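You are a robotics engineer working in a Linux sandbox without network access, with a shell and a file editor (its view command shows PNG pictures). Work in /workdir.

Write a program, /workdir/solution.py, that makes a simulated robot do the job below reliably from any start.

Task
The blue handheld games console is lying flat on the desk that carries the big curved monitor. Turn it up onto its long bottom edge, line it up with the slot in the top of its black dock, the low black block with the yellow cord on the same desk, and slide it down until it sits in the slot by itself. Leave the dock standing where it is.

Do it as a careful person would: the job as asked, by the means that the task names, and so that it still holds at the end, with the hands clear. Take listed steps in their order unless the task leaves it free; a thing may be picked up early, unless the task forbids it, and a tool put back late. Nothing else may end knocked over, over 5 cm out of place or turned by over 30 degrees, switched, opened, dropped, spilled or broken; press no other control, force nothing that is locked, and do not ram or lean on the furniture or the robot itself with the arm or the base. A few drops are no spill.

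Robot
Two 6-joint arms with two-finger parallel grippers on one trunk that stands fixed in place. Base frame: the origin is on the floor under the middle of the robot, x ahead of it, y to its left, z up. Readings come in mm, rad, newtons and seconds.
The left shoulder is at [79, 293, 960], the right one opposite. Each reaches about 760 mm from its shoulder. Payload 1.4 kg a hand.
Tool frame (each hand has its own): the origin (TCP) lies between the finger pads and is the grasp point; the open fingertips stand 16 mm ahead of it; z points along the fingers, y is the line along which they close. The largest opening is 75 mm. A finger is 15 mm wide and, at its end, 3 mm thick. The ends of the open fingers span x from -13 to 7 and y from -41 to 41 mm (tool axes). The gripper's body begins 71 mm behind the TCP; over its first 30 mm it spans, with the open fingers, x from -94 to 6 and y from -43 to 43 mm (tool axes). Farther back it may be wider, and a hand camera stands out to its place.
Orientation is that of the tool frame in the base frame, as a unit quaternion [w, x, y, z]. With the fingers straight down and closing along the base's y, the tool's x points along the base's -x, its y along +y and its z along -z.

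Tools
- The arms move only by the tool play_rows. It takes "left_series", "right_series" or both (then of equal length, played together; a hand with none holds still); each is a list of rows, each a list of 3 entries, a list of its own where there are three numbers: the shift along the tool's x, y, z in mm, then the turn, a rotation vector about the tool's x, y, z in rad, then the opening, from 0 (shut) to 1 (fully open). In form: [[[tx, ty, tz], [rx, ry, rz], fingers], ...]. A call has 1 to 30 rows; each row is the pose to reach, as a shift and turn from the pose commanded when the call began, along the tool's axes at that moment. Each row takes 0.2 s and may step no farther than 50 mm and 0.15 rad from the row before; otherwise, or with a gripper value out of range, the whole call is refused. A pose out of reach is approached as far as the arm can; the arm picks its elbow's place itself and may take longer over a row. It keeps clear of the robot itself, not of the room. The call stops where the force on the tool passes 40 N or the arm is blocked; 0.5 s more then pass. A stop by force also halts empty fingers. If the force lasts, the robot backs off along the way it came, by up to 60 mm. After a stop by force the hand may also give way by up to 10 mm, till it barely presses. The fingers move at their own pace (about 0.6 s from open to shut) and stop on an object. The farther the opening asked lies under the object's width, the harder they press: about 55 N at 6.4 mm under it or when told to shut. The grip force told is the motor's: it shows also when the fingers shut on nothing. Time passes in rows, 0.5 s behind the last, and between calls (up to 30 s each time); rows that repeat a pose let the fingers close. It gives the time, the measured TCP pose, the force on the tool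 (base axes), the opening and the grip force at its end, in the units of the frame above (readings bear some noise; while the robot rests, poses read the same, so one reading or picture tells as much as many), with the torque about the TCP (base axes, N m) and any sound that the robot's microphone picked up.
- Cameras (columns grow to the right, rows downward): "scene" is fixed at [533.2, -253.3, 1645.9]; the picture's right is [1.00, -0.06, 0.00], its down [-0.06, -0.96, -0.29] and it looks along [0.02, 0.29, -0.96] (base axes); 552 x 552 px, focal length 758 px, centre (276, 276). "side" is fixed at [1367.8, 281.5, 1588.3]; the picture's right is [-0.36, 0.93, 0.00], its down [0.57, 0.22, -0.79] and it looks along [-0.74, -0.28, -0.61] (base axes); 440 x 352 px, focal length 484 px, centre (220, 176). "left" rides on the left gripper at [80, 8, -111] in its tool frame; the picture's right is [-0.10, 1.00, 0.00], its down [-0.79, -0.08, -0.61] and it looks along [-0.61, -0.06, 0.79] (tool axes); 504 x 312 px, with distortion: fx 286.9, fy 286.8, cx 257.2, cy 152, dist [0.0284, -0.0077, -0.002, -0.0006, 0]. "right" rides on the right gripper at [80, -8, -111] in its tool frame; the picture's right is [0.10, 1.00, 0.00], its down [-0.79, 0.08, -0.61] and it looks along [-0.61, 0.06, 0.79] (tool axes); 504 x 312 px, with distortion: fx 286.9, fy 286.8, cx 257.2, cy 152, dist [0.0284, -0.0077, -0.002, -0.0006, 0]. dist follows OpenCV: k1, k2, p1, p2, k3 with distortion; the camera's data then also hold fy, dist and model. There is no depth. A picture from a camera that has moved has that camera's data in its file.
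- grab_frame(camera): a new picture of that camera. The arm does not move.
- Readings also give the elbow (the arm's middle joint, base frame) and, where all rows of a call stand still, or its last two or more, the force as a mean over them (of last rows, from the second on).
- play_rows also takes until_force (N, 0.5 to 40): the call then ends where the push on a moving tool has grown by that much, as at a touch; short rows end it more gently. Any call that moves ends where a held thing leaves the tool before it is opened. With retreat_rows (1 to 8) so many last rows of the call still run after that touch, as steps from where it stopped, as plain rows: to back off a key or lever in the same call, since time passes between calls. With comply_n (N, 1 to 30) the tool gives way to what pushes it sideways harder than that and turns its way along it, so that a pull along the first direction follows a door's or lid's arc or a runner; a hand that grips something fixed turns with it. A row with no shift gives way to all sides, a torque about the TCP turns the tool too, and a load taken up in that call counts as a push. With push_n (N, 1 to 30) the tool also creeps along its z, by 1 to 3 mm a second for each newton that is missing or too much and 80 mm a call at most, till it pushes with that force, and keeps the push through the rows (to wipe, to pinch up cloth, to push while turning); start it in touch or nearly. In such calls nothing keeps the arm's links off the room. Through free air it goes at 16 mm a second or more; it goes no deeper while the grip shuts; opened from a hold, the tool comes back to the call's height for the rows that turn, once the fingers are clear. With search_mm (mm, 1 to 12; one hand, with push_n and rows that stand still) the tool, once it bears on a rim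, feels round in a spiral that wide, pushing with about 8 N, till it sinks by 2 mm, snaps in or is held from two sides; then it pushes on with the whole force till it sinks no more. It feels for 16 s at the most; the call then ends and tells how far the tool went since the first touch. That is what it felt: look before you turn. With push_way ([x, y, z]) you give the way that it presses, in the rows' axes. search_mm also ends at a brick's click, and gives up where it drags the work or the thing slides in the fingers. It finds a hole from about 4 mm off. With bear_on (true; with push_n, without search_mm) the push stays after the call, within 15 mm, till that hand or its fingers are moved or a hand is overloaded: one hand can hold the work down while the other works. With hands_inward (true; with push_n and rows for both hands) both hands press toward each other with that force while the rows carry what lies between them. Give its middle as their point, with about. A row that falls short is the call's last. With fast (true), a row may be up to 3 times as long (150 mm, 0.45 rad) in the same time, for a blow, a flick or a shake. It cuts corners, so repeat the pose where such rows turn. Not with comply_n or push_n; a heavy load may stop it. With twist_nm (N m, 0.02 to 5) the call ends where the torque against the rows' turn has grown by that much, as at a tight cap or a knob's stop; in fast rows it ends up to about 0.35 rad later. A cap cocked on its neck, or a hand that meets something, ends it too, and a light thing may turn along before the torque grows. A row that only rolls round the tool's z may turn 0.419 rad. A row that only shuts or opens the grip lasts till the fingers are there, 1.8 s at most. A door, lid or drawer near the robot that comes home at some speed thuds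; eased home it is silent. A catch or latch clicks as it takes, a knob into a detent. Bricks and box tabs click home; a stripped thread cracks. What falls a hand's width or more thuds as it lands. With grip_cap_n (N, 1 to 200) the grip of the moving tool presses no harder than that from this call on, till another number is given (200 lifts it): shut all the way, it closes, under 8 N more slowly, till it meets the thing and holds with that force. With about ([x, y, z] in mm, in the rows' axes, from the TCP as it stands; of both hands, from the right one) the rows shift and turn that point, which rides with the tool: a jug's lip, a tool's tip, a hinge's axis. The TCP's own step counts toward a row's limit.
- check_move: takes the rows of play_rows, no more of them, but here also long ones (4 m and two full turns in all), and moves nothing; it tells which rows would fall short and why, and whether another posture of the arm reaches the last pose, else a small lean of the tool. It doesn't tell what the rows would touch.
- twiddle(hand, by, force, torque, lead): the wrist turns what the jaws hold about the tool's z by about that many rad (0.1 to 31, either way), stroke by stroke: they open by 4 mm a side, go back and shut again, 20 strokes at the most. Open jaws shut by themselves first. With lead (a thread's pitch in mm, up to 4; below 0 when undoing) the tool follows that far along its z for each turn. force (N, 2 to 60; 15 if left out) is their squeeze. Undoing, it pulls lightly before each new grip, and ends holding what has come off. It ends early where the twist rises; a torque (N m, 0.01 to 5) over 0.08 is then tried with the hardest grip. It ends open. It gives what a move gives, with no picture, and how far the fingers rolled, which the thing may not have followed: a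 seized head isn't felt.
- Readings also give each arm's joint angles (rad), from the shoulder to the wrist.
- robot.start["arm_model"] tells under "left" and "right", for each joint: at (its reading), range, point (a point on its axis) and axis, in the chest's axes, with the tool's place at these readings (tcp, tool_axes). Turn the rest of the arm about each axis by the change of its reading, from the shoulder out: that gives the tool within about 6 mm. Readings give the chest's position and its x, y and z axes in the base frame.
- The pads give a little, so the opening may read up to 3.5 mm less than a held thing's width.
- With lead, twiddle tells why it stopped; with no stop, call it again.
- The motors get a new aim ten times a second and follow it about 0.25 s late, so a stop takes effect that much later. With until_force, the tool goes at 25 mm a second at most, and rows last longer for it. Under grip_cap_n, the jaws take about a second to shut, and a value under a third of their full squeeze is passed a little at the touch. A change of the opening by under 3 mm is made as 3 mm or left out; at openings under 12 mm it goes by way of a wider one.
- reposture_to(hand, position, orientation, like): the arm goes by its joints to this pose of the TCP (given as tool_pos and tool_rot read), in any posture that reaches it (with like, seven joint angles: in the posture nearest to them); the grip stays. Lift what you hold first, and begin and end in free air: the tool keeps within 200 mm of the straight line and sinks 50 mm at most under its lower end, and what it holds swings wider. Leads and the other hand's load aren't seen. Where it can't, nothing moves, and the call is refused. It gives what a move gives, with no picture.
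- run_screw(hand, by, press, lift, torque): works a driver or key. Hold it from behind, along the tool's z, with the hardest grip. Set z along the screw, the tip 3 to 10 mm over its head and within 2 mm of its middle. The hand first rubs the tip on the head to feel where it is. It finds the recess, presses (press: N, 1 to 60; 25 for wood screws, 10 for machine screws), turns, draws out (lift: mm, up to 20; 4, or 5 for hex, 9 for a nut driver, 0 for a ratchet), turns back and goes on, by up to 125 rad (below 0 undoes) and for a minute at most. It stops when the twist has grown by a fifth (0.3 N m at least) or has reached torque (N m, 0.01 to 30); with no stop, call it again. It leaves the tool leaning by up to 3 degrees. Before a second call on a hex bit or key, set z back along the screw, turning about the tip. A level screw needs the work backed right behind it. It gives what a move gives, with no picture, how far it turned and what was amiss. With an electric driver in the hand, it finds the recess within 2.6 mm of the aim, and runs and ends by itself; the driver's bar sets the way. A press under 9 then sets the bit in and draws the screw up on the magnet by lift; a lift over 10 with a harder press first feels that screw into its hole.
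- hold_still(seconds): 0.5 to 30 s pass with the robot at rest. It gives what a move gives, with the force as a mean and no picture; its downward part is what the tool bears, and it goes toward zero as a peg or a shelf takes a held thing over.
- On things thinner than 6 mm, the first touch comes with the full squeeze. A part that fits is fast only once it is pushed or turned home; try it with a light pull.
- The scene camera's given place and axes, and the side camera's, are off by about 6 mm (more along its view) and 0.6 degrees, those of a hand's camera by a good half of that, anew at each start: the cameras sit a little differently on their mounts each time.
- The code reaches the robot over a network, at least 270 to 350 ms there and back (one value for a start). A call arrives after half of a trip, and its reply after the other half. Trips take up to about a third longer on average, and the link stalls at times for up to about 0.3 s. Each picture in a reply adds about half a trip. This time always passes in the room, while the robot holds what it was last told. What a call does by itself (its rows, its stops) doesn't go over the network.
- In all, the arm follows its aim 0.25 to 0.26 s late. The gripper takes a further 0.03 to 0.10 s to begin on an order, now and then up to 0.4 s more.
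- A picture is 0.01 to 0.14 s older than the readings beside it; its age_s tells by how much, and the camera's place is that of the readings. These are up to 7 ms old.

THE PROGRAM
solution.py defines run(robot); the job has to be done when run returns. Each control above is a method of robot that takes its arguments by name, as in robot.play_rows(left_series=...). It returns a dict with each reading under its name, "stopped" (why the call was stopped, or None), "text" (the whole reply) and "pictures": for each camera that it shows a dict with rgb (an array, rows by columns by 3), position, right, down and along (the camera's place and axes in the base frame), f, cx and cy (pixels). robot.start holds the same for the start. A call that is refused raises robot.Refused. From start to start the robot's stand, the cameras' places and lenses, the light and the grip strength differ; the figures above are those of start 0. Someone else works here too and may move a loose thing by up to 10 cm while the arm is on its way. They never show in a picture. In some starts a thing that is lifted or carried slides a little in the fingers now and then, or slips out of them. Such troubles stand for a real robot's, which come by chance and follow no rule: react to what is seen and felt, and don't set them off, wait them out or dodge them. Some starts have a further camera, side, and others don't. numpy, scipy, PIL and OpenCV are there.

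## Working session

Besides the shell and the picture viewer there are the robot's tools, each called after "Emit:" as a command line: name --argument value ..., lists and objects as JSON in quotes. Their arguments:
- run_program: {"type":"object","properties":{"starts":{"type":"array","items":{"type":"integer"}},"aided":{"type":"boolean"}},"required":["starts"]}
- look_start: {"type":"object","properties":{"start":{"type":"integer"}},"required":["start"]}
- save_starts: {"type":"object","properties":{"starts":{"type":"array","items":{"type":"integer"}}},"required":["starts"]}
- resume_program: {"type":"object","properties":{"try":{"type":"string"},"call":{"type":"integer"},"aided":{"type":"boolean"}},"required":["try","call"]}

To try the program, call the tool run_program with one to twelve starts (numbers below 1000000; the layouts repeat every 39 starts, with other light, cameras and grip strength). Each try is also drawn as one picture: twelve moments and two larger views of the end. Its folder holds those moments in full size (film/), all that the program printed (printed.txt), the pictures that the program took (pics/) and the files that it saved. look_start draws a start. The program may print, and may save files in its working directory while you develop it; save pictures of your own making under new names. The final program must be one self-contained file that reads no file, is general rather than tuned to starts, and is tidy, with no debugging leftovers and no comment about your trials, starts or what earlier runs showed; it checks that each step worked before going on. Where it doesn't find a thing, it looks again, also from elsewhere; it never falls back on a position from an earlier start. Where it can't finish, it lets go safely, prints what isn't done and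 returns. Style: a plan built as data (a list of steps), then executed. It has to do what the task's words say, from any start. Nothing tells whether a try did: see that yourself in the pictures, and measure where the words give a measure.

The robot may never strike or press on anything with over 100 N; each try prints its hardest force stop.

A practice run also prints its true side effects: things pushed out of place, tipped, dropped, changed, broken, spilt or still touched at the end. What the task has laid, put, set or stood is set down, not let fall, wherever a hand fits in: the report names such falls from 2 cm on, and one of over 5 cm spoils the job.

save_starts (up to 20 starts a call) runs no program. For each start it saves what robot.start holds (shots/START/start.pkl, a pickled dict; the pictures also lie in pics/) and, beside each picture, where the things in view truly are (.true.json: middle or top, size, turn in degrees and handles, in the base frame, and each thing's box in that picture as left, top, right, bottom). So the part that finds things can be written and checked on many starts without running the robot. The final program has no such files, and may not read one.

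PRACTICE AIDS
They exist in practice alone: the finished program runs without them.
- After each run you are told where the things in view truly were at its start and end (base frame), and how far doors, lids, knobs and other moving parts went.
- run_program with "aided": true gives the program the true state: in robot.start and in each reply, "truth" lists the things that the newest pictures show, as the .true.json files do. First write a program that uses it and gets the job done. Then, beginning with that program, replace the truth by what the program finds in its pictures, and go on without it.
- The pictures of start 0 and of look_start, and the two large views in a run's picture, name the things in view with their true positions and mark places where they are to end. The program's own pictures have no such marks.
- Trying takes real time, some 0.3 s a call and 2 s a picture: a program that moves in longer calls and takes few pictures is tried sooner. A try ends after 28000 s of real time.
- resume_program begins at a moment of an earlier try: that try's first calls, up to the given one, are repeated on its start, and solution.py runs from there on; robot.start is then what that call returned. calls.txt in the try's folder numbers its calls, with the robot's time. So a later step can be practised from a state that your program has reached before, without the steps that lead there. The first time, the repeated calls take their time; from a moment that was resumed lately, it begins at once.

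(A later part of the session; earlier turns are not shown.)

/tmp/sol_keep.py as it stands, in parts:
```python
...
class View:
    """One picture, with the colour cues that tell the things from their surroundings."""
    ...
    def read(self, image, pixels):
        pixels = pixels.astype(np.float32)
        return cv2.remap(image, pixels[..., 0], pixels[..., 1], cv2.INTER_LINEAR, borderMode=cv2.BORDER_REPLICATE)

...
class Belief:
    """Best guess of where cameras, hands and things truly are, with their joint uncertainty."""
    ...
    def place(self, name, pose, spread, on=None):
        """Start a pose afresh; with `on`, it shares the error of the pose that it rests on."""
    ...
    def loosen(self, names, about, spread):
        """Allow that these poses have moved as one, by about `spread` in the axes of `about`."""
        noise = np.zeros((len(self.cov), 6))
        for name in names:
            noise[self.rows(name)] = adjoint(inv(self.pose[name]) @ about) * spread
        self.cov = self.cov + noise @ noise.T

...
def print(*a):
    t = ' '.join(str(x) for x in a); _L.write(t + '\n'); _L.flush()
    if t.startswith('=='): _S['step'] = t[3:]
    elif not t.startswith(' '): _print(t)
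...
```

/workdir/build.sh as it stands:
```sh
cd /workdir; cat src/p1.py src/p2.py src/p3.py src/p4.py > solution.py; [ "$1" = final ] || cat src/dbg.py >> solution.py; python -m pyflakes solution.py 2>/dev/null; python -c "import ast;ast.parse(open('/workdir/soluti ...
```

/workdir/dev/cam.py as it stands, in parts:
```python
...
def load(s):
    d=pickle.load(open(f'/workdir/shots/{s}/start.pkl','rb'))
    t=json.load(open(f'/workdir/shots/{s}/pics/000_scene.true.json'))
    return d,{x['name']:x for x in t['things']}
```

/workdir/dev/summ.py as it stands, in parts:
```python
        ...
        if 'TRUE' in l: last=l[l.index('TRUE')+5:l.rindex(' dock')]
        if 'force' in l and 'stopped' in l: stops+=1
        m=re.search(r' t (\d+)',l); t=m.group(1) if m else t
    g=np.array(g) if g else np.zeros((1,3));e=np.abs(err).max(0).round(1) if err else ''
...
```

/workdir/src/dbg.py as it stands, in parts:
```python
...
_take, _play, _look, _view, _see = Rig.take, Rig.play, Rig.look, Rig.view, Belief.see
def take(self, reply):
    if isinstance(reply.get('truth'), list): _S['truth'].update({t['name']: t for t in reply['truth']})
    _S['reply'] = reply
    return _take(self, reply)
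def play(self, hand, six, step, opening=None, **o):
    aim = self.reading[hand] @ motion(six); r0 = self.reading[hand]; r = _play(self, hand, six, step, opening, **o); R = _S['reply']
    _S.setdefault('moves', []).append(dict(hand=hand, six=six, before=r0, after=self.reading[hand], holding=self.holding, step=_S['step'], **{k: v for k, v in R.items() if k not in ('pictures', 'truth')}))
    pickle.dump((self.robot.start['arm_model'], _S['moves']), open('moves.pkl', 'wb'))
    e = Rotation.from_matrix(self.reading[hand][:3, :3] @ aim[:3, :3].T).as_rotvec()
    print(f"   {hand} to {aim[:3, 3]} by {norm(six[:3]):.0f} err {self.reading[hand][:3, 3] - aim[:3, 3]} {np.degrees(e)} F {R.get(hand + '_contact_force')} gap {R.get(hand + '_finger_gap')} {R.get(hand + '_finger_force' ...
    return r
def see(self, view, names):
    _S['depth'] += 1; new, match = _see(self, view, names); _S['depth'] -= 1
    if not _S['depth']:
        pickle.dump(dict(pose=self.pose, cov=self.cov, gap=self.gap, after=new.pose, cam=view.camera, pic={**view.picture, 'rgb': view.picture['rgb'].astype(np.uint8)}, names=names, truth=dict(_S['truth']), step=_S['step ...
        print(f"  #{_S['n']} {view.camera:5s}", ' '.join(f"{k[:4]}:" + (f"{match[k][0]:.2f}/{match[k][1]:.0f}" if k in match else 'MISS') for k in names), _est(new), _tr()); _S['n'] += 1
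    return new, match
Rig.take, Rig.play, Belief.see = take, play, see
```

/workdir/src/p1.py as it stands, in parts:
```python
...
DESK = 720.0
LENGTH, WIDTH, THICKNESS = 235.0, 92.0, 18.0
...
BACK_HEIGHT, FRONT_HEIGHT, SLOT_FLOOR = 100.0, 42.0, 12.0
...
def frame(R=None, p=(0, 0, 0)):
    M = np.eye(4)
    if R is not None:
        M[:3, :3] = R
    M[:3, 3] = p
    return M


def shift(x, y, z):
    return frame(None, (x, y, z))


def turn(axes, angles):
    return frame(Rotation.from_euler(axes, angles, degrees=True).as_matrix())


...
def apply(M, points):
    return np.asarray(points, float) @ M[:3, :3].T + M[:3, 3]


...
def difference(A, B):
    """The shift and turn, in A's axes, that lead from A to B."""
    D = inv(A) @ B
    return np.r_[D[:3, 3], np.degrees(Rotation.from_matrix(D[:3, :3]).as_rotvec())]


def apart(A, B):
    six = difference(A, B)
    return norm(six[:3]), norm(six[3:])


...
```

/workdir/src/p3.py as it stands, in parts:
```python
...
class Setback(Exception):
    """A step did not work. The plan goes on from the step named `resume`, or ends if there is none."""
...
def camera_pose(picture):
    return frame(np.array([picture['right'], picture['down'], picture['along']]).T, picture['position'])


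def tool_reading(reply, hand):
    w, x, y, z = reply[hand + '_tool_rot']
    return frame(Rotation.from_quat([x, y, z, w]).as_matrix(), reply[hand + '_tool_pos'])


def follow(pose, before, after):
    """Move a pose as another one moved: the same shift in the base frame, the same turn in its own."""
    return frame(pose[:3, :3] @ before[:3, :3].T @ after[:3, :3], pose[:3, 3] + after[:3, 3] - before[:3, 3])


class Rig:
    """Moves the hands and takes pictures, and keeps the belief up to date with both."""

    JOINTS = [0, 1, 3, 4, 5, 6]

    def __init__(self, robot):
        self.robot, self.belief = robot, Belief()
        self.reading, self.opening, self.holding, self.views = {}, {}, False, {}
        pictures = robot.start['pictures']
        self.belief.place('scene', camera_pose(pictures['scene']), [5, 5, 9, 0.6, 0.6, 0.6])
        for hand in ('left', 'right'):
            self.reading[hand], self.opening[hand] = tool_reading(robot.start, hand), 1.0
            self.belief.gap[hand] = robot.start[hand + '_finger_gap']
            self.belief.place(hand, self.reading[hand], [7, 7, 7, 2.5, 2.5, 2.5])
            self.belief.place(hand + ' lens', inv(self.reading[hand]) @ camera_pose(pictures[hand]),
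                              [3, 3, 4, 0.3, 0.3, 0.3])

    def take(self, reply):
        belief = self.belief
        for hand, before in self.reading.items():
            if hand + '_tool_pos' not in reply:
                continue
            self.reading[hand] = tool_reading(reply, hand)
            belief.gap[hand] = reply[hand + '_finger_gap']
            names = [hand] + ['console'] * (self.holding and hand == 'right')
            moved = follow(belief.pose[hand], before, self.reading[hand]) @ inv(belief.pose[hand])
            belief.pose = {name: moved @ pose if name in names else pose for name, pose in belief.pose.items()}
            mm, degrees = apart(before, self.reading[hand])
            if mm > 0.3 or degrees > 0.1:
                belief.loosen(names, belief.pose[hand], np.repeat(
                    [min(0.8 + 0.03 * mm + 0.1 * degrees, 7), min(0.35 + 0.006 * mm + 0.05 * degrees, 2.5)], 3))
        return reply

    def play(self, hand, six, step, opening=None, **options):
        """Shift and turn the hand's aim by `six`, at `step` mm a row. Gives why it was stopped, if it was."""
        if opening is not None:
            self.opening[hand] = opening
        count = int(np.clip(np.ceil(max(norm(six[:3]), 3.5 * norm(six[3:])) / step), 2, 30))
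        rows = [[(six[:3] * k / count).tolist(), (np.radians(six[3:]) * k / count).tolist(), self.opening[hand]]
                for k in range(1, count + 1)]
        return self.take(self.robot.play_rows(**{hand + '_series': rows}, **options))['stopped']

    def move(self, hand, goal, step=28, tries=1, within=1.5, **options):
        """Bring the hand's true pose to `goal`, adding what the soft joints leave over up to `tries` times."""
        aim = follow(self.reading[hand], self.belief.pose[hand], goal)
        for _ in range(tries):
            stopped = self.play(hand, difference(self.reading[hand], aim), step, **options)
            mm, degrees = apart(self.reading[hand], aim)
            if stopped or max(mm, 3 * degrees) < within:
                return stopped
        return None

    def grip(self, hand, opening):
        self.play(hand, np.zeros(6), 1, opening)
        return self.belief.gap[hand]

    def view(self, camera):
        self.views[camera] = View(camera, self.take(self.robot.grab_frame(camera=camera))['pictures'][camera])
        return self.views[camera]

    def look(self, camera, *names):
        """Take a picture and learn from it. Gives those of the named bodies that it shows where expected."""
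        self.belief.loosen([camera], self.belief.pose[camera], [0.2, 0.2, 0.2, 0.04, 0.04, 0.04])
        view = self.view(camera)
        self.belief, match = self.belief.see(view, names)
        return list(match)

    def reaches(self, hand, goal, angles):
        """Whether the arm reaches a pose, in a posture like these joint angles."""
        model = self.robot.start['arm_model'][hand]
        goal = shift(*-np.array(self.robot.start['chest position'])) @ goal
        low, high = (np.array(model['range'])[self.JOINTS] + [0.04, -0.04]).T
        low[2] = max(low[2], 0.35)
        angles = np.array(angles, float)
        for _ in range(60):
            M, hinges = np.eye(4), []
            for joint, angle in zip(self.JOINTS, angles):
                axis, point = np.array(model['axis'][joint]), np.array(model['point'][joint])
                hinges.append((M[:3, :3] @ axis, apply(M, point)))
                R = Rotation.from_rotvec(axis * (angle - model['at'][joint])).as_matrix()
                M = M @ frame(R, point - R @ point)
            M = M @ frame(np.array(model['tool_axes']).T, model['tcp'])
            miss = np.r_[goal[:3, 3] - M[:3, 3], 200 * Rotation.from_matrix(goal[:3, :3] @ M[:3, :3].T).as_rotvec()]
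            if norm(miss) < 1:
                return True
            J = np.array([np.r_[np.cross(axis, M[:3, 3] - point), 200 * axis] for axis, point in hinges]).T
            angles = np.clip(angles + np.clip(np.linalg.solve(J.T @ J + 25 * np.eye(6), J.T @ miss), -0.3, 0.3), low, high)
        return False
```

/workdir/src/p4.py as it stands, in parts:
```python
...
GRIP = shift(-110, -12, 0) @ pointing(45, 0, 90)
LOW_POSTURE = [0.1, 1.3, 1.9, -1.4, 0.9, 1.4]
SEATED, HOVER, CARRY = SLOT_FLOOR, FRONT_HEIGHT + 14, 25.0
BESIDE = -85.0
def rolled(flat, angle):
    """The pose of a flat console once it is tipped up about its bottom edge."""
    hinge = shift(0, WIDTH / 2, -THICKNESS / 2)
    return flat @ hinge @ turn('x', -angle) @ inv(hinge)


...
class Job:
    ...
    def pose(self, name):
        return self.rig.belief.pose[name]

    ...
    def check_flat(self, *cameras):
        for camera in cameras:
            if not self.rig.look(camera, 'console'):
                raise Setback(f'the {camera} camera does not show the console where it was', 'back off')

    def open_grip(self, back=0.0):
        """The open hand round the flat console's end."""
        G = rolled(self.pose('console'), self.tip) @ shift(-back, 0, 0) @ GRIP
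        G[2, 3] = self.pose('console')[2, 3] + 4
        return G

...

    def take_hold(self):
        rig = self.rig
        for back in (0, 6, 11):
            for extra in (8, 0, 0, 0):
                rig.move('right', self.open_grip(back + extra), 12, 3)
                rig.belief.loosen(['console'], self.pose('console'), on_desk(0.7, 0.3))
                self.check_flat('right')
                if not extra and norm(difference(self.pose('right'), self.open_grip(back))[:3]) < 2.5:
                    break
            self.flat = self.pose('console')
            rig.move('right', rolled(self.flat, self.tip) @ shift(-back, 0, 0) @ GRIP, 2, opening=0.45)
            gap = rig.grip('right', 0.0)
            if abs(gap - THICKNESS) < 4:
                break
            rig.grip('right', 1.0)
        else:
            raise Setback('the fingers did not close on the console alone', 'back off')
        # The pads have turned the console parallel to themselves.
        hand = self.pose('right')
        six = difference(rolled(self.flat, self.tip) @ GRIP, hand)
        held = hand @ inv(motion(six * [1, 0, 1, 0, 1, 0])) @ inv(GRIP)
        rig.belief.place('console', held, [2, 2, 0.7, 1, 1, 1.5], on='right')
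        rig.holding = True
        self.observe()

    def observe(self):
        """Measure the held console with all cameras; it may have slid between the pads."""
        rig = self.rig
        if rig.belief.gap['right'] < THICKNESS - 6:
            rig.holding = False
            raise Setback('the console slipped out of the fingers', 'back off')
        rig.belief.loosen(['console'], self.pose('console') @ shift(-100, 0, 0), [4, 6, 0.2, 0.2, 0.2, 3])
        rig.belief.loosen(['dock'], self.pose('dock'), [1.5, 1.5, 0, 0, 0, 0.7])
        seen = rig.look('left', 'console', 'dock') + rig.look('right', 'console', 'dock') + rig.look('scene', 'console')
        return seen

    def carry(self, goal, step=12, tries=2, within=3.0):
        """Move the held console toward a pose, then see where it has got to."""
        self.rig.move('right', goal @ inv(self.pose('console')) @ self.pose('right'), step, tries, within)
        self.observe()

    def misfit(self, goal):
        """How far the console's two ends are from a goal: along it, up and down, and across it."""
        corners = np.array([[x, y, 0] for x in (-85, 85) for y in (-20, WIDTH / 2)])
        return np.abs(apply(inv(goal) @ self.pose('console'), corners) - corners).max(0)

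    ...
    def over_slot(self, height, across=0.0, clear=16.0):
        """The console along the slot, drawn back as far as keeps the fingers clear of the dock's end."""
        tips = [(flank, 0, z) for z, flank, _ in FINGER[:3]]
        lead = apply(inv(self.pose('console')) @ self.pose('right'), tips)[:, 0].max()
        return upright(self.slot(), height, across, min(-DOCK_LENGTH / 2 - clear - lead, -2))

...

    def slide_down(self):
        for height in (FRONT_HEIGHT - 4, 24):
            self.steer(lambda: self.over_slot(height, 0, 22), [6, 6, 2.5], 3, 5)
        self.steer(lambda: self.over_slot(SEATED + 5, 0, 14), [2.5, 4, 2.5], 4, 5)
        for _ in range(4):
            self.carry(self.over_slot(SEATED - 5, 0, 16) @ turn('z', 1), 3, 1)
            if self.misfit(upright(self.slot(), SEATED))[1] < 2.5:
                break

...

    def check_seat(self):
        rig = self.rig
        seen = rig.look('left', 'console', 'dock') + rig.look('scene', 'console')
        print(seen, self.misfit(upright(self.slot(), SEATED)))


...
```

```bash
cd /workdir && python - <<'EOF'
import pickle,numpy as np
for s in (16,22):
    model,M=pickle.load(open(f'runs/012_start{s}/moves.pkl','rb'))
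    n=0
    for m in M:
        if m['hand']=='right' and m['step'] in('approach','take hold') and ('short' in m['text'] or 'reach' in m['text']):
            print(s,m['step'],[l for l in m['text'].split('\n') if 'short' in l or 'reach' in l], m['stopped']); n+=1
            if n>2: break
print(m.keys())
EOF
grep -n "take hold" -A45 runs/012_start22/log.txt | cut -c1-250 | head -60
```

```text
16 take hold ['right hand out of reach, approached as far as the arm can: row 1 (row 1: joint 4 at its end (1 is at the shoulder); short by 12.0 mm and 0.017 rad)'] None
16 take hold ['right hand out of reach, approached as far as the arm can: row 4 (row 4: joint 4 at its end (1 is at the shoulder); short by 12.0 mm and 0.017 rad)'] None
16 take hold ['right hand out of reach, approached as far as the arm can: row 3 (row 3: joint 4 at its end (1 is at the shoulder); short by 9.0 mm and 0.017 rad)'] None
22 approach ['right hand out of reach, approached as far as the arm can: row 4 (row 4: joint 4 at its end (1 is at the shoulder); short by 4.0 mm and 0.017 rad)'] None
22 approach ['right hand out of reach, approached as far as the arm can: row 1 (row 1: joint 4 at its end (1 is at the shoulder); short by 9.0 mm and 0.035 rad)'] None
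22 take hold ['right hand out of reach, approached as far as the arm can: row 2 (row 2: joint 4 at its end (1 is at the shoulder); short by 10.0 mm and 0.017 rad)'] None
dict_keys(['hand', 'six', 'before', 'after', 'holding', 'step', 'stopped', 'text', 'clock', 'left_tool_pos', 'left_tool_rot', 'left_contact_force', 'left_ft_torque', 'left_finger_gap', 'left_finger_force', 'left_joint angles', 'left_elbow', 'right_tool_pos', 'right_tool_rot', 'right_contact_force', 'right_ft_torque', 'right_finger_gap', 'right_finger_force', 'right_joint angles', 'right_elbow', 'right hand out of reach, approached as far as the arm can', "right joints allow a turn about the tool's z of", 'chest position', 'chest axes'])
32:== take hold
33-   right to [ 465.1 -117.4  744. ] by 60 err [ -9.8 -48.7  18.1] [-2.5  2.2  0.3] F [0.3, -0.5, 3.0] gap 75.1 0.1 t 24.1  
34-   right to [ 465.1 -117.4  744. ] by 53 err [ -5.8 -39.2  17.1] [-2.5  2.1  1.2] F [-0.9, -1.7, 2.9] gap 75.1 0.1 t 25.4  
35-   right to [ 465.1 -117.4  744. ] by 43 err [ -4.5 -34.7  14.9] [-2.5  2.1  1.1] F [-1.1, -0.7, 4.4] gap 75.1 0.0 t 26.4  
36-  #19 right cons:0.84/78 EST [-107.6 -227.3    9.1] ypr [-27.2   0.1   0. ] grip [-10.6 -28.1  17. ] [ 18.2   2.  -16.5] TRUE [-107.2 -227.3    9. ] yaw -28 tilt 90 foot 0 dock [578.0, 135.0] 28.0
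37-   right to [ 470.7 -116.3  745.7] by 39 err [ -5.9 -27.7   9.7] [-2.2  1.7  1.1] F [-0.3, -0.7, 2.5] gap 75.1 0.0 t 28.3  
38-   right to [ 470.7 -116.3  745.7] by 30 err [  0.  -18.1   8.8] [-2.2  1.1  1.3] F [-2.0, -1.5, 3.1] gap 75.1 0.1 t 29.6  
39-   right to [ 470.7 -116.3  745.7] by 20 err [  1.4 -15.5   7.4] [-1.9  1.5  0.9] F [-1.1, -0.5, 1.7] gap 75.1 0.1 t 30.7  
40-  #20 right cons:0.79/74 EST [-107.6 -227.3    9.2] ypr [-27.2   0.1   0. ] grip [ 1.4 -8.6  9.6] [ 17.8   1.3 -16.1] TRUE [-107.2 -227.3    9. ] yaw -28 tilt 90 foot 0 dock [578.0, 135.0] 28.0
41-   right to [ 470.5 -115.7  747.3] by 17 err [  2.2 -13.3   3.4] [-1.5  2.   0.8] F [-1.9, 0.3, 2.7] gap 75.1 0.0 t 32.5  
42-   right to [ 470.5 -115.7  747.3] by 14 err [  2.4 -10.4   4.4] [-1.4  1.9  1.1] F [0.4, -1.3, 1.5] gap 75.1 0.2 t 33.5  
43-   right to [ 470.5 -115.7  747.3] by 12 err [ 3.5 -7.9  5. ] [-1.4  1.5  1.2] F [-0.8, -1.3, 2.4] gap 75.1 0.1 t 34.6  
44-  #21 right cons:0.68/62 EST [-107.6 -227.2    9.3] ypr [-27.3   0.1   0.1] grip [ 3.6 -0.5  8.1] [ 17.5   1.5 -15.6] TRUE [-107.2 -227.3    9. ] yaw -28 tilt 90 foot 0 dock [578.0, 135.0] 28.0
45-   right to [ 470.3 -115.5  748. ] by 10 err [ 4.4 -7.7  4.3] [-1.4  1.6  1.2] F [-0.6, -1.6, 3.5] gap 75.1 0.1 t 36.2  
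46-   right to [ 470.3 -115.5  748. ] by 10 err [ 4.9 -6.1  3.4] [-1.5  1.7  0.9] F [-0.4, -1.7, 2.7] gap 75.1 0.0 t 37.2  
47-   right to [ 470.3 -115.5  748. ] by 9 err [ 5.5 -5.1  4. ] [-1.5  1.7  0.9] F [-0.5, -0.6, 4.3] gap 75.1 0.0 t 38.4  
48-  #22 right cons:0.73/63 EST [-107.6 -227.2    9.3] ypr [-27.3   0.2   0. ] grip [5.3 2.2 7.6] [ 17.1   1.2 -15.9] TRUE [-107.2 -227.3    9. ] yaw -28 tilt 90 foot 0 dock [578.0, 135.0] 28.0
49-   right to [ 470.5 -115.3  765.5] by 15 err [  1.7  -3.1 -16.6] [-1.   2.9  0.4] F [1.5, 0.0, -4.0] gap 33.5 1.8 t 41.1  
50-   right to [ 472.2 -118.4  748.9] by 0 err [ 5.5  4.2 18.5] [ 1.6 -3.   0.4] F [0.3, -0.1, 1.9] gap 17.8 55.1 t 42.6  
51-  #23 left  cons:0.73/32 dock:0.84/128 EST [ -99.  -215.5   26.3] ypr [-26.6   0.1 -21.7] grip [ 5.8 -4.  -0.1] [-0.1  0.2  0.1] TRUE [ -98.  -216.3   25. ] yaw -27 tilt 68 foot 0 dock [578.0, 135.0] 28.0
52-  #24 right cons:0.71/32 dock:MISS EST [ -97.8 -215.2   26.5] ypr [-26.3  -0.3 -21.3] grip [ 3.2 -5.5  0.5] [0.5 0.1 0. ] TRUE [ -98.5 -217.2   25. ] yaw -27 tilt 68 foot 0 dock [578.0, 135.0] 28.0
53-  #25 scene cons:0.94/62 EST [ -98.3 -216.1   26. ] ypr [-26.6  -0.2 -21.4] grip [ 3.4 -5.6  0.5] [0.4 0.4 0. ] TRUE [ -97.6 -217.7   25. ] yaw -27 tilt 68 foot 0 dock [578.0, 135.0] 28.0
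54-== turn it up
55-   right to [ 474.4 -107.   803.6] by 37 err [ -1.9   0.1 -12.4] [-1.1  1.  -0.1] F [2.5, 0.6, -4.4] gap 17.8 55.0 t 46.5  
56-   right to [ 474.4 -107.   803.6] by 13 err [-4.9 -1.2 -9.1] [-1.1  1.8 -0.3] F [2.5, 0.9, -5.4] gap 17.8 55.6 t 47.7  
57-  #26 left  cons:0.70/34 dock:0.86/132 EST [-112.4 -209.5   43.7] ypr [-27.6   2.  -41. ] grip [ 6.9 -4.9  0.6] [0.5 0.5 0. ] TRUE [-111.3 -209.3   41. ] yaw -28 tilt 48 foot -2 dock [578.0, 135.0] 28.0
58-  #27 right cons:0.84/34 dock:0.55/11 EST [-112.7 -210.7   43. ] ypr [-27.9   2.2 -41.1] grip [ 5.6 -3.9  0.7] [ 0.6  0.2 -0. ] TRUE [-111.3 -209.3   41. ] yaw -28 tilt 48 foot -2 dock [578.0, 135.0] 28.0
59-  #28 scene cons:0.96/53 EST [-112.7 -209.2   43.7] ypr [-27.6   2.4 -41.4] grip [ 5.7 -3.5  0.7] [ 0.6 -0.4  0.1] TRUE [-111.3 -209.3   41. ] yaw -28 tilt 48 foot -2 dock [578.0, 135.0] 28.0
60-   right to [480.6 -56.1 822.8] by 60 err [-15.8  -7.9  -8.1] [-0.7  3.5  1.1] F [-2.1, -2.8, -0.9] gap 17.8 54.7 t 53.2  
61-   right to [480.6 -56.1 822.8] by 19 err [-1.  -1.4 -1.1] [-0.6  0.7  0.2] F [0.5, -0.4, -1.9] gap 17.8 54.8 t 54.5  
62-   right to [480.6 -56.1 822.8] by 2 err [ 1.5  1.4 -0.2] [-0.3 -0.2 -0.1] F [-1.0, -1.0, -1.8] gap 17.8 55.3 t 55.7  
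63-  #29 left  cons:0.80/27 dock:0.86/133 EST [ -84.8 -180.9   72.6] ypr [-27.5   0.6 -90.8] grip [ 6.1 -2.5  0.6] [ 0.6 -0.8  0.1] TRUE [ -84.7 -184.9   69. ] yaw -27 tilt 2 foot 22 dock [578.0, 135.0] 28.0
64-  #30 right cons:0.87/36 dock:0.87/85 EST [ -86.  -186.3   68.4] ypr [-26.9   0.3 -91.5] grip [ 4.1 -4.1  0.5] [ 0.6 -0.7  0. ] TRUE [ -84.7 -184.9   69. ] yaw -27 tilt 2 foot 22 dock [578.0, 135.0] 28.0
65-  #31 scene cons:0.70/26 EST [ -86.  -186.3   68.3] ypr [-26.8   0.3 -91.4] grip [ 4.1 -4.1  0.5] [ 0.6 -0.7  0.1] TRUE [ -84.7 -184.9   69. ] yaw -27 tilt 2 foot 22 dock [578.0, 135.0] 28.0
66-== bring it to the dock
67-   right to [514.7  23.1 829.7] by 85 err [ 0.2 -7.6  0.4] [-1.  -0.4 -1.2] F [-4.6, -3.6, -1.7] gap 17.8 55.1 t 60.1  
68-   right to [514.7  23.1 829.7] by 8 err [ 0.2 -0.6  0.4] [-0.2  0.3  0.2] F [-3.4, -2.8, -1.7] gap 17.8 54.5 t 61.4  
69-  #32 left  cons:0.92/30 dock:0.72/111 EST [ -7.6 -86.4  73.7] ypr [  0.2   0.3 -90.5] grip [ 3.8 -5.2  0.5] [ 0.6 -0.7  0.1] TRUE [ -8.  -85.2  75. ] yaw 0 tilt 1 foot 28 dock [578.0, 135.0] 28.0
70-  #33 right cons:0.91/39 dock:0.73/131 EST [ -7.8 -85.9  74. ] ypr [  0.1   0.4 -90.4] grip [ 3.5 -4.1  0.4] [ 0.6 -0.9  0.1] TRUE [ -8.  -85.2  75. ] yaw 0 tilt 1 foot 28 dock [578.0, 135.0] 28.0
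71-  #34 scene cons:0.95/33 EST [ -7.8 -85.9  74. ] ypr [  0.1   0.4 -90.4] grip [ 3.4 -4.1  0.4] [ 0.6 -0.9  0.1] TRUE [ -8.  -85.2  75. ] yaw 0 tilt 1 foot 28 dock [578.0, 135.0] 28.0
72-   right to [502.1  45.7 863.4] by 43 err [ -4.3  -3.3 -16.4] [-1.3  1.1  0.7] F [-0.3, -1.0, -6.6] gap 17.8 55.1 t 64.8  
73-   right to [502.1  45.7 863.4] by 17 err [-1.4 -0.2 -1.6] [-0.1 -0.1 -0. ] F [-0.9, -1.4, -7.4] gap 17.8 54.9 t 66.2  
74-   right to [502.1  45.7 863.4] by 2 err [0.  0.5 0.7] [ 0.  -0.1  0. ] F [0.3, -0.7, -5.5] gap 17.8 54.8 t 67.4  
75-  #35 left  cons:0.96/55 dock:0.86/133 EST [ -7.8 -59.5 107.5] ypr [  0.    0.1 -90.1] grip [ 3.5 -5.   0.4] [ 0.5 -1.1  0.1] TRUE [ -7.3 -58.4 107. ] yaw 0 tilt 1 foot 60 dock [578.0, 135.0] 28.0
76-  #36 right cons:0.81/35 dock:0.65/66 EST [ -8.1 -59.  107.7] ypr [ -0.2   0.3 -90.4] grip [ 3.9 -4.   0.4] [ 0.5 -0.9  0.1] TRUE [ -7.3 -58.4 107. ] yaw 0 tilt 1 foot 61 dock [578.0, 135.0] 28.0
77-  #37 scene cons:0.92/33 EST [ -8.1 -59.  107.7] ypr [ -0.2   0.3 -90.4] grip [ 3.9 -4.   0.4] [ 0.5 -0.9  0.1] TRUE [ -7.3 -58.4 107. ] yaw 0 tilt 1 foot 61 dock [578.0, 135.0] 28.0
```

```bash
cd /workdir && ls runs/007_start5 | head -20; cut -c1-230 runs/007_start5/log.txt | grep -n "scene\|==\|left the" | sed -n 8,60p
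```

```text
calls.txt
film
film.png
log.txt
pics
printed.txt
rec_000_scene.pkl
rec_001_left.pkl
rec_002_left.pkl
rec_003_right.pkl
rec_004_right.pkl
rec_005_scene.pkl
rec_006_right.pkl
rec_007_scene.pkl
rec_008_right.pkl
rec_009_scene.pkl
rec_010_right.pkl
rec_011_left.pkl
rec_012_scene.pkl
rec_013_right.pkl
```

View /workdir/start0/pics/000_scene.png

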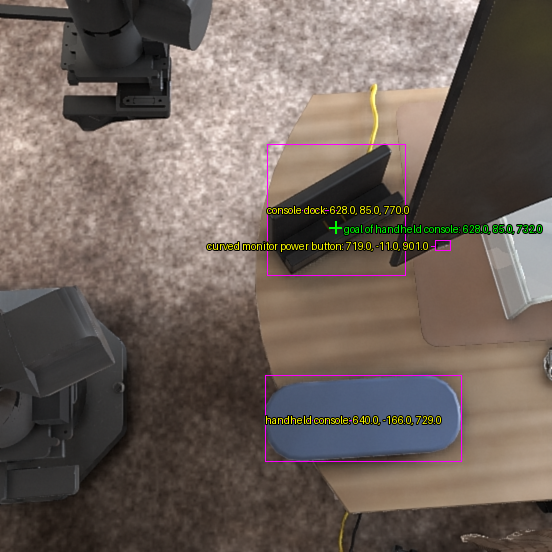

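```bash
cd /workdir && cut -c1-200 runs/007_start5/log.txt | sed -n 14,75p
```

```text
right move [530.   -41.21 804.73] got [521.8 -45.7 795.9] rot err [-0.96  2.26 -0.18] F [-2.3, -1.0, -2.8] T [0.1, 0.17, 0.02] gap 17.6 58.2 stop None q [0.447, 0.71, 0.0, 1.913, -0.349, 1.559, 0.679]
right move [530. -11. 808.] got [540.2  -5.1 831.7] rot err [ 2.1  -3.31  0.62] F [-6.3, -3.5, -1.4] T [0.16, 0.06, 0.07] gap 17.6 58.2 stop None q [0.642, 0.789, 0.0, 1.504, 0.098, 2.005, 0.473]
right move [530. -11. 808.] got [539.2  -7.  823.8] rot err [ 0.62 -2.65  0.01] F [-7.8, -6.3, 2.0] T [0.13, -0.07, 0.09] gap 17.3 58.2 stop None q [0.646, 0.812, 0.0, 1.484, 0.124, 2.025, 0.476]
right move [561.95  53.61 805.  ] got [577.7  43.4 823.5] rot err [-0.8  -3.84 -3.31] F [-9.8, -7.7, 4.7] T [-0.08, -0.2, -0.17] gap 17.3 57.8 stop None q [0.625, 0.981, 0.0, 1.196, 0.14, 1.744, 0.101
right move [561.95  53.61 805.  ] got [576.3  52.8 823. ] rot err [ 0.78 -2.88 -0.93] F [-1.2, -3.0, 6.8] T [-0.24, 0.13, -0.17] gap 17.3 58.1 stop None q [0.625, 0.995, 0.0, 1.166, 0.152, 1.691, 0.09
right move [561.95  53.61 805.  ] got [575.7  53.5 822.3] rot err [ 0.71 -2.79 -0.81] F [-0.6, -3.1, 9.2] T [-0.23, -0.15, -0.27] gap 17.3 57.9 stop None q [0.627, 0.997, 0.0, 1.168, 0.15, 1.691, 0.09
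right move [561.95  53.61 852.  ] got [556.9  60.2 825.1] rot err [0.45 1.37 1.92] F [6.3, 1.5, 1.1] T [-0.09, -0.29, -0.11] gap 17.3 57.7 stop None q [0.639, 0.979, 0.0, 1.148, 0.248, 1.641, 0.098]
right move [561.95  53.61 852.  ] got [544.9  55.  826.6] rot err [-1.16  5.31  1.31] F [7.8, 5.4, -1.3] T [0.14, -0.3, 0.01] gap 17.3 58.1 stop None q [0.641, 0.976, 0.0, 1.112, 0.363, 1.632, 0.117]
right move [561.95  53.61 852.  ] got [543.7  52.2 827.7] rot err [-1.73  4.8   1.16] F [8.1, 5.2, -3.1] T [0.06, 0.01, 0.01] gap 17.3 58.4 stop None q [0.642, 0.96, 0.0, 1.134, 0.353, 1.644, 0.112]
right move [533.78 106.59 852.  ] got [525.9  92.2 847.4] rot err [-3.01  2.23 -0.41] F [3.9, 2.2, -3.8] T [-0.22, 0.3, -0.09] gap 17.3 57.7 stop None q [0.738, 0.979, 0.0, 1.031, 0.424, 1.761, 0.176]
right move [533.78 106.59 852.  ] got [533.  101.8 851.3] rot err [-0.85  0.53 -0.61] F [-11.0, -11.5, -3.1] T [-0.16, 0.18, -0.07] gap 17.3 58.4 stop None q [0.742, 0.993, 0.0, 1.011, 0.386, 1.758, 0
right move [533.78 106.59 852.  ] got [535.3 105.9 854.2] rot err [-0.15 -0.35 -0.53] F [0.9, -0.7, -1.4] T [-0.22, 0.3, -0.08] gap 17.3 58.4 stop None q [0.744, 0.997, 0.0, 1.007, 0.368, 1.759, 0.185
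```

```bash
cd /workdir && mkdir -p old && cp -r src old/src_012 && python - <<'EOF'
s=open('src/p3.py').read()
a=s.index('class Rig:')
s=s[:a]+'''class Rig:
    """Moves the hands and takes pictures, and keeps the belief up to date with both."""

    def __init__(self, robot):
        self.robot, self.belief = robot, Belief()
        self.reading, self.command, self.opening, self.views = {}, {}, {}, {}
        self.holding = False
        pictures = robot.start['pictures']
        self.belief.place('scene', camera_pose(pictures['scene']), [5, 5, 9, 0.6, 0.6, 0.6])
        for hand in ('left', 'right'):
            self.reading[hand] = self.command[hand] = tool_reading(robot.start, hand)
            self.opening[hand], self.belief.gap[hand] = 1.0, robot.start[hand + '_finger_gap']
            self.belief.place(hand, self.reading[hand], [7, 7, 7, 2.5, 2.5, 2.5])
            self.belief.place(hand + ' lens', inv(self.reading[hand]) @ camera_pose(pictures[hand]),
                              [3, 3, 4, 0.3, 0.3, 0.3])

    def take(self, reply):
        """Move the believed hands, and what they hold, as the readings have moved."""
        belief = self.belief
        for hand, before in self.reading.items():
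            self.reading[hand], belief.gap[hand] = tool_reading(reply, hand), reply[hand + '_finger_gap']
            names = [hand] + ['console'] * (self.holding and hand == 'right')
            moved = follow(belief.pose[hand], before, self.reading[hand]) @ inv(belief.pose[hand])
            belief.pose = {name: moved @ pose if name in names else pose for name, pose in belief.pose.items()}
            mm, degrees = apart(before, self.reading[hand])
            if mm > 0.3 or degrees > 0.1:
                belief.loosen(names, belief.pose[hand], np.repeat(
                    [min(0.8 + 0.03 * mm + 0.1 * degrees, 7), min(0.35 + 0.006 * mm + 0.05 * degrees, 2.5)], 3))

    def row(self, hand, six):
        return [six[:3].tolist(), np.radians(six[3:]).tolist(), self.opening[hand]]

    def play(self, hand, command, step, opening=None):
        """Command a new pose, at `step` mm a row. Gives whether the call ran to its end."""
        if opening is not None:
            self.opening[hand] = opening
        six, before = difference(self.command[hand], command), self.reading[hand]
        count = int(np.clip(np.ceil(max(norm(six[:3]), 3.5 * norm(six[3:])) / step), 2, 30))
        rows = [self.row(hand, six * k / count) for k in range(1, count + 1)]
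        reply = self.robot.play_rows(**{hand + '_series': rows})
        self.take(reply)
        complete = not reply['stopped'] and 'out of reach' not in reply['text']
        self.command[hand] = command if complete else follow(self.command[hand], before, self.reading[hand])
        return complete

    def move(self, hand, goal, step=28, tries=1, within=1.5, opening=None):
        """Bring the hand's true pose to `goal`, adding what the soft joints leave over up to `tries` times."""
        for _ in range(tries):
            if not self.play(hand, follow(self.command[hand], self.belief.pose[hand], goal), step, opening):
                return False
            mm, degrees = apart(self.belief.pose[hand], goal)
            if max(mm, 3 * degrees) < within:
                break
        return True

    def unload(self, hand, goal):
        """Command the pose that an empty hand would need, so that the support takes the load over."""
        self.play(hand, follow(self.reading[hand], self.belief.pose[hand], goal), 3)

    def grip(self, hand, opening):
        self.play(hand, self.command[hand], 1, opening)
        return self.belief.gap[hand]

    def reaches(self, hand, goals):
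        """Whether the arm can go through these true poses."""
        command = self.command[hand]
        rows = [self.row(hand, difference(command, follow(command, self.belief.pose[hand], goal))) for goal in goals]
        reply = self.robot.check_move(**{hand + '_series': rows})
        print(' check', reply['text'], list(reply))
        return 'short by' not in reply['text']

    def view(self, camera):
        self.views[camera] = View(camera, self.robot.grab_frame(camera=camera)['pictures'][camera])
        return self.views[camera]

    def look(self, camera, *names):
        """Take a picture and learn from it. Gives those of the named bodies that it shows where expected."""
        self.belief.loosen([camera], self.belief.pose[camera], [0.2, 0.2, 0.2, 0.04, 0.04, 0.04])
        self.belief, match = self.belief.see(self.view(camera), names)
        return list(match)


'''
open('src/p3.py','w').write(s)

s=open('src/p4.py').read()
s=s.replace("LOW_POSTURE = [0.1, 1.3, 1.9, -1.4, 0.9, 1.4]\n","")
a=s.index("    def open_grip(self");b=s.index("    def take_hold")
s=s[:a]+'''    def open_grip(self, tip, back=0.0, aside=0.0):
        """The open hand round the flat console's end, or drawn back from there."""
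        console = self.pose('console')
        return frame((rolled(console, tip) @ GRIP)[:3, :3], apply(console, GRIP[:3, 3] + [-back, 3 - aside, 0]) + [0, 0, 4])

    def approach(self):
        rig = self.rig
        rig.move('right', shift(0, 0, 95) @ self.open_grip(35, 45, 55), opening=1.0)
        self.check_flat('scene', 'right')
        self.finger_pictures.append(rig.views['right'].picture)
        self.tip = next((tip for tip in range(12, 37, 3) if rig.reaches(
            'right', [self.open_grip(tip + 3, 22, 60), self.open_grip(tip - 4, 8)])), None)
        if self.tip is None:
            raise Setback("the console's end is out of reach")
        print(' tip', self.tip)
        rig.move('right', self.open_grip(self.tip + 7, 22, 60), 20, 2, 4)
        self.check_flat('scene', 'right')
        self.finger_pictures.append(rig.views['right'].picture)
        # In the mean of several pictures only the fingers stay sharp; they show how the camera sits on the hand.
        mean = dict(self.finger_pictures[0], rgb=np.mean([picture['rgb'] for picture in self.finger_pictures], 0))
        rig.belief, _ = rig.belief.see(View('right', mean), ['right'])

'''+s[b:]
s=s.replace("self.open_grip(back + extra)","self.open_grip(self.tip, back + extra)").replace("self.open_grip(back))","self.open_grip(self.tip, back))")
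a=s.index("    def observe(self");b=s.index("    def carry(self")
s=s[:a]+'''    def observe(self):
        """Measure the held console with all cameras; it may have slid between the pads."""
        rig = self.rig
        if rig.belief.gap['right'] < THICKNESS - 6:
            rig.holding = False
            raise Setback('the console slipped out of the fingers', 'back off')
        rig.belief.loosen(['dock'], self.pose('dock'), [1.5, 1.5, 0, 0, 0, 0.7])
        for slide in ([4, 6, 0.2, 0.2, 0.2, 3], [15, 20, 0.5, 0.5, 0.5, 12]):
            rig.belief.loosen(['console'], self.pose('console') @ shift(-100, 0, 0), slide)
            seen = rig.look('left', 'console', 'dock') + rig.look('right', 'console', 'dock') + rig.look('scene', 'console')
            if seen.count('console') >= 2:
                break
        return seen

'''+s[b:]
a=s.index("    def slide_down(self");b=s.index("    def check_seat")
s=s[:a]+'''    def height(self):
        """Of the middle of the console's bottom edge, over the desk."""
        return apply(self.pose('console'), [0, WIDTH / 2, 0])[2] - DESK

    def slide_down(self):
        for _ in range(10):
            height = self.height()
            off = self.misfit(self.over_slot(height, 0, 15))
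            if height < SEATED + 6 and off[0] < 5:
                break
            down = 0 if height > FRONT_HEIGHT and off[2] > 3 else 14
            self.carry(self.over_slot(min(max(height - down, SEATED + 1), height), 0, 15 if height < 35 else 20), 5, 1)
        else:
            raise Setback('the console would not go down the slot')
        self.rig.unload('right', self.over_slot(SEATED, 0, 13) @ inv(self.pose('console')) @ self.pose('right'))
        self.observe()

    def let_go(self):
        rig, slot = self.rig, self.slot()
        rig.holding = False
        rig.move('right', slot @ shift(-3, 0, 0) @ inv(slot) @ self.pose('right'), 2, opening=0.36)
        rig.move('right', slot @ shift(-45, 0, 0) @ inv(slot) @ self.pose('right'), 8)
        rig.belief.loosen(['console'], self.pose('console'), [2, 3, 3, 4, 1, 1])
        rig.look('right', 'console', 'dock')
        rig.move('right', slot @ shift(-50, -50, 40) @ inv(slot) @ self.pose('right'), 20, opening=1.0)

'''+s[b:]
open('src/p4.py','w').write(s)

s=open('src/dbg.py').read()
a=s.index("def take(self, reply)");b=s.index("def see(self")
s=s[:a]+'''def take(self, reply):
    _S['reply'] = reply
    return _take(self, reply)
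class _Spy:
    def __init__(self, robot): self._r = robot
    def __getattr__(self, k):
        f = getattr(self._r, k)
        if k not in ('play_rows', 'grab_frame'): return f
        def g(**kw):
            reply = f(**kw)
            if isinstance(reply.get('truth'), list): _S['truth'].update({t['name']: t for t in reply['truth']})
            return reply
        return g
_run = run
def run(robot): _run(_Spy(robot))
def play(self, hand, command, step, opening=None, **o):
    r0, c0 = self.reading[hand], self.command[hand]; r = _play(self, hand, command, step, opening, **o); R = _S['reply']; r1 = self.reading[hand]
    U = turn('z', 28)[:3, :3].T
    e = np.degrees(Rotation.from_matrix(r1[:3, :3] @ self.command[hand][:3, :3].T).as_rotvec())
    short = ' '.join(l[l.index('(row'):] for l in R['text'].split('\\n') if 'out of reach' in l and '(row' in l)
    print(f"   {hand} at {r1[:3, 3].round()} cmd {U @ (command - c0)[:3, 3]} moved {U @ (r1 - r0)[:3, 3]} off {U @ (r1 - self.command[hand])[:3, 3]} {U @ e} F {R.get(hand + '_contact_force')} gap {R.get(hand + '_finger_gap')} q4 {R[hand + '_joint angles'][4]:.2f} t {R.get('clock')} {'STOP ' + R['stopped'] if R['stopped'] else ''} {'SHORT ' + short if short else ''} {'SOUND ' + str(R['sound']) if R.get('sound') else ''}")
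    return r
'''+s[b:]
open('src/dbg.py','w').write(s)
s=open('dev/summ.py').read()
s=s.replace("        if 'force' in l and 'stopped' in l: stops+=1\n","        for k in('STOP','SHORT','SOUND'):\n            if k in l: notes.append(step[:4]+':'+l[l.index(k):][:40].strip())\n        if l.startswith(' tip'): notes.append(l.strip())\n")
open('dev/summ.py','w').write(s)
EOF
sh build.sh
```

```text
(no output)
```

Emit:
run_program --starts '[22,24]' --aided true

```text
start 22: the program ran to its end; ended at 103 s after 95 calls; force stops 0; side effects: none; picture: runs/013_start22/film.png
truly, at the start (base frame, mm): handheld console middle [590.0, -116.0, 729.0], turned 0.0 degrees; console dock slot top [578.0, 135.0, 732.0], turned 28.0 degrees; console dock middle [578.0, 135.0, 770.0], turned 28.0 degrees; curved monitor power button middle [669.0, 39.0, 901.0], slid to -0.0 (shut 0.0, open 2.0)
truly, at the end (base frame, mm): handheld console middle [577.0, 133.0, 778.0], turned 28.0 degrees; console dock slot top [578.0, 135.0, 732.0], turned 28.0 degrees; console dock middle [578.0, 135.0, 770.0], turned 28.0 degrees; curved monitor power button middle [669.0, 39.0, 901.0], slid to -0.0 (shut 0.0, open 2.0)
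truly, parts that move: curved monitor power button slides from 0 (shut) to 2 (open) mm: -0 at the start, -0 to -0 on the way, -0 at the end
['console', 'dock', 'console'] [3.2 2.6 3.3]

start 24: the program ran to its end; ended at 92 s after 85 calls; force stops 0; side effects: none; picture: runs/013_start24/film.png
truly, at the start (base frame, mm): handheld console middle [640.0, -166.0, 729.0], turned 0.0 degrees; console dock slot top [628.0, 85.0, 732.0], turned 28.0 degrees; curved monitor power button middle [719.0, -11.0, 901.0], slid to -0.0 (shut 0.0, open 2.0); console dock middle [628.0, 85.0, 770.0], turned 28.0 degrees
truly, at the end (base frame, mm): handheld console middle [625.0, 85.0, 778.0], turned 28.0 degrees; console dock slot top [628.0, 85.0, 732.0], turned 28.0 degrees; console dock middle [628.0, 85.0, 770.0], turned 28.0 degrees; curved monitor power button middle [719.0, -11.0, 901.0], slid to -0.0 (shut 0.0, open 2.0); coiled earphone lead middle [900.0, -120.0, 724.0], turned 117.0 degrees
truly, parts that move: curved monitor power button slides from 0 (shut) to 2 (open) mm: -0 at the start, -0 to -0 on the way, -0 at the end
['console', 'dock', 'console'] [3.8 1.4 2.1]
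```

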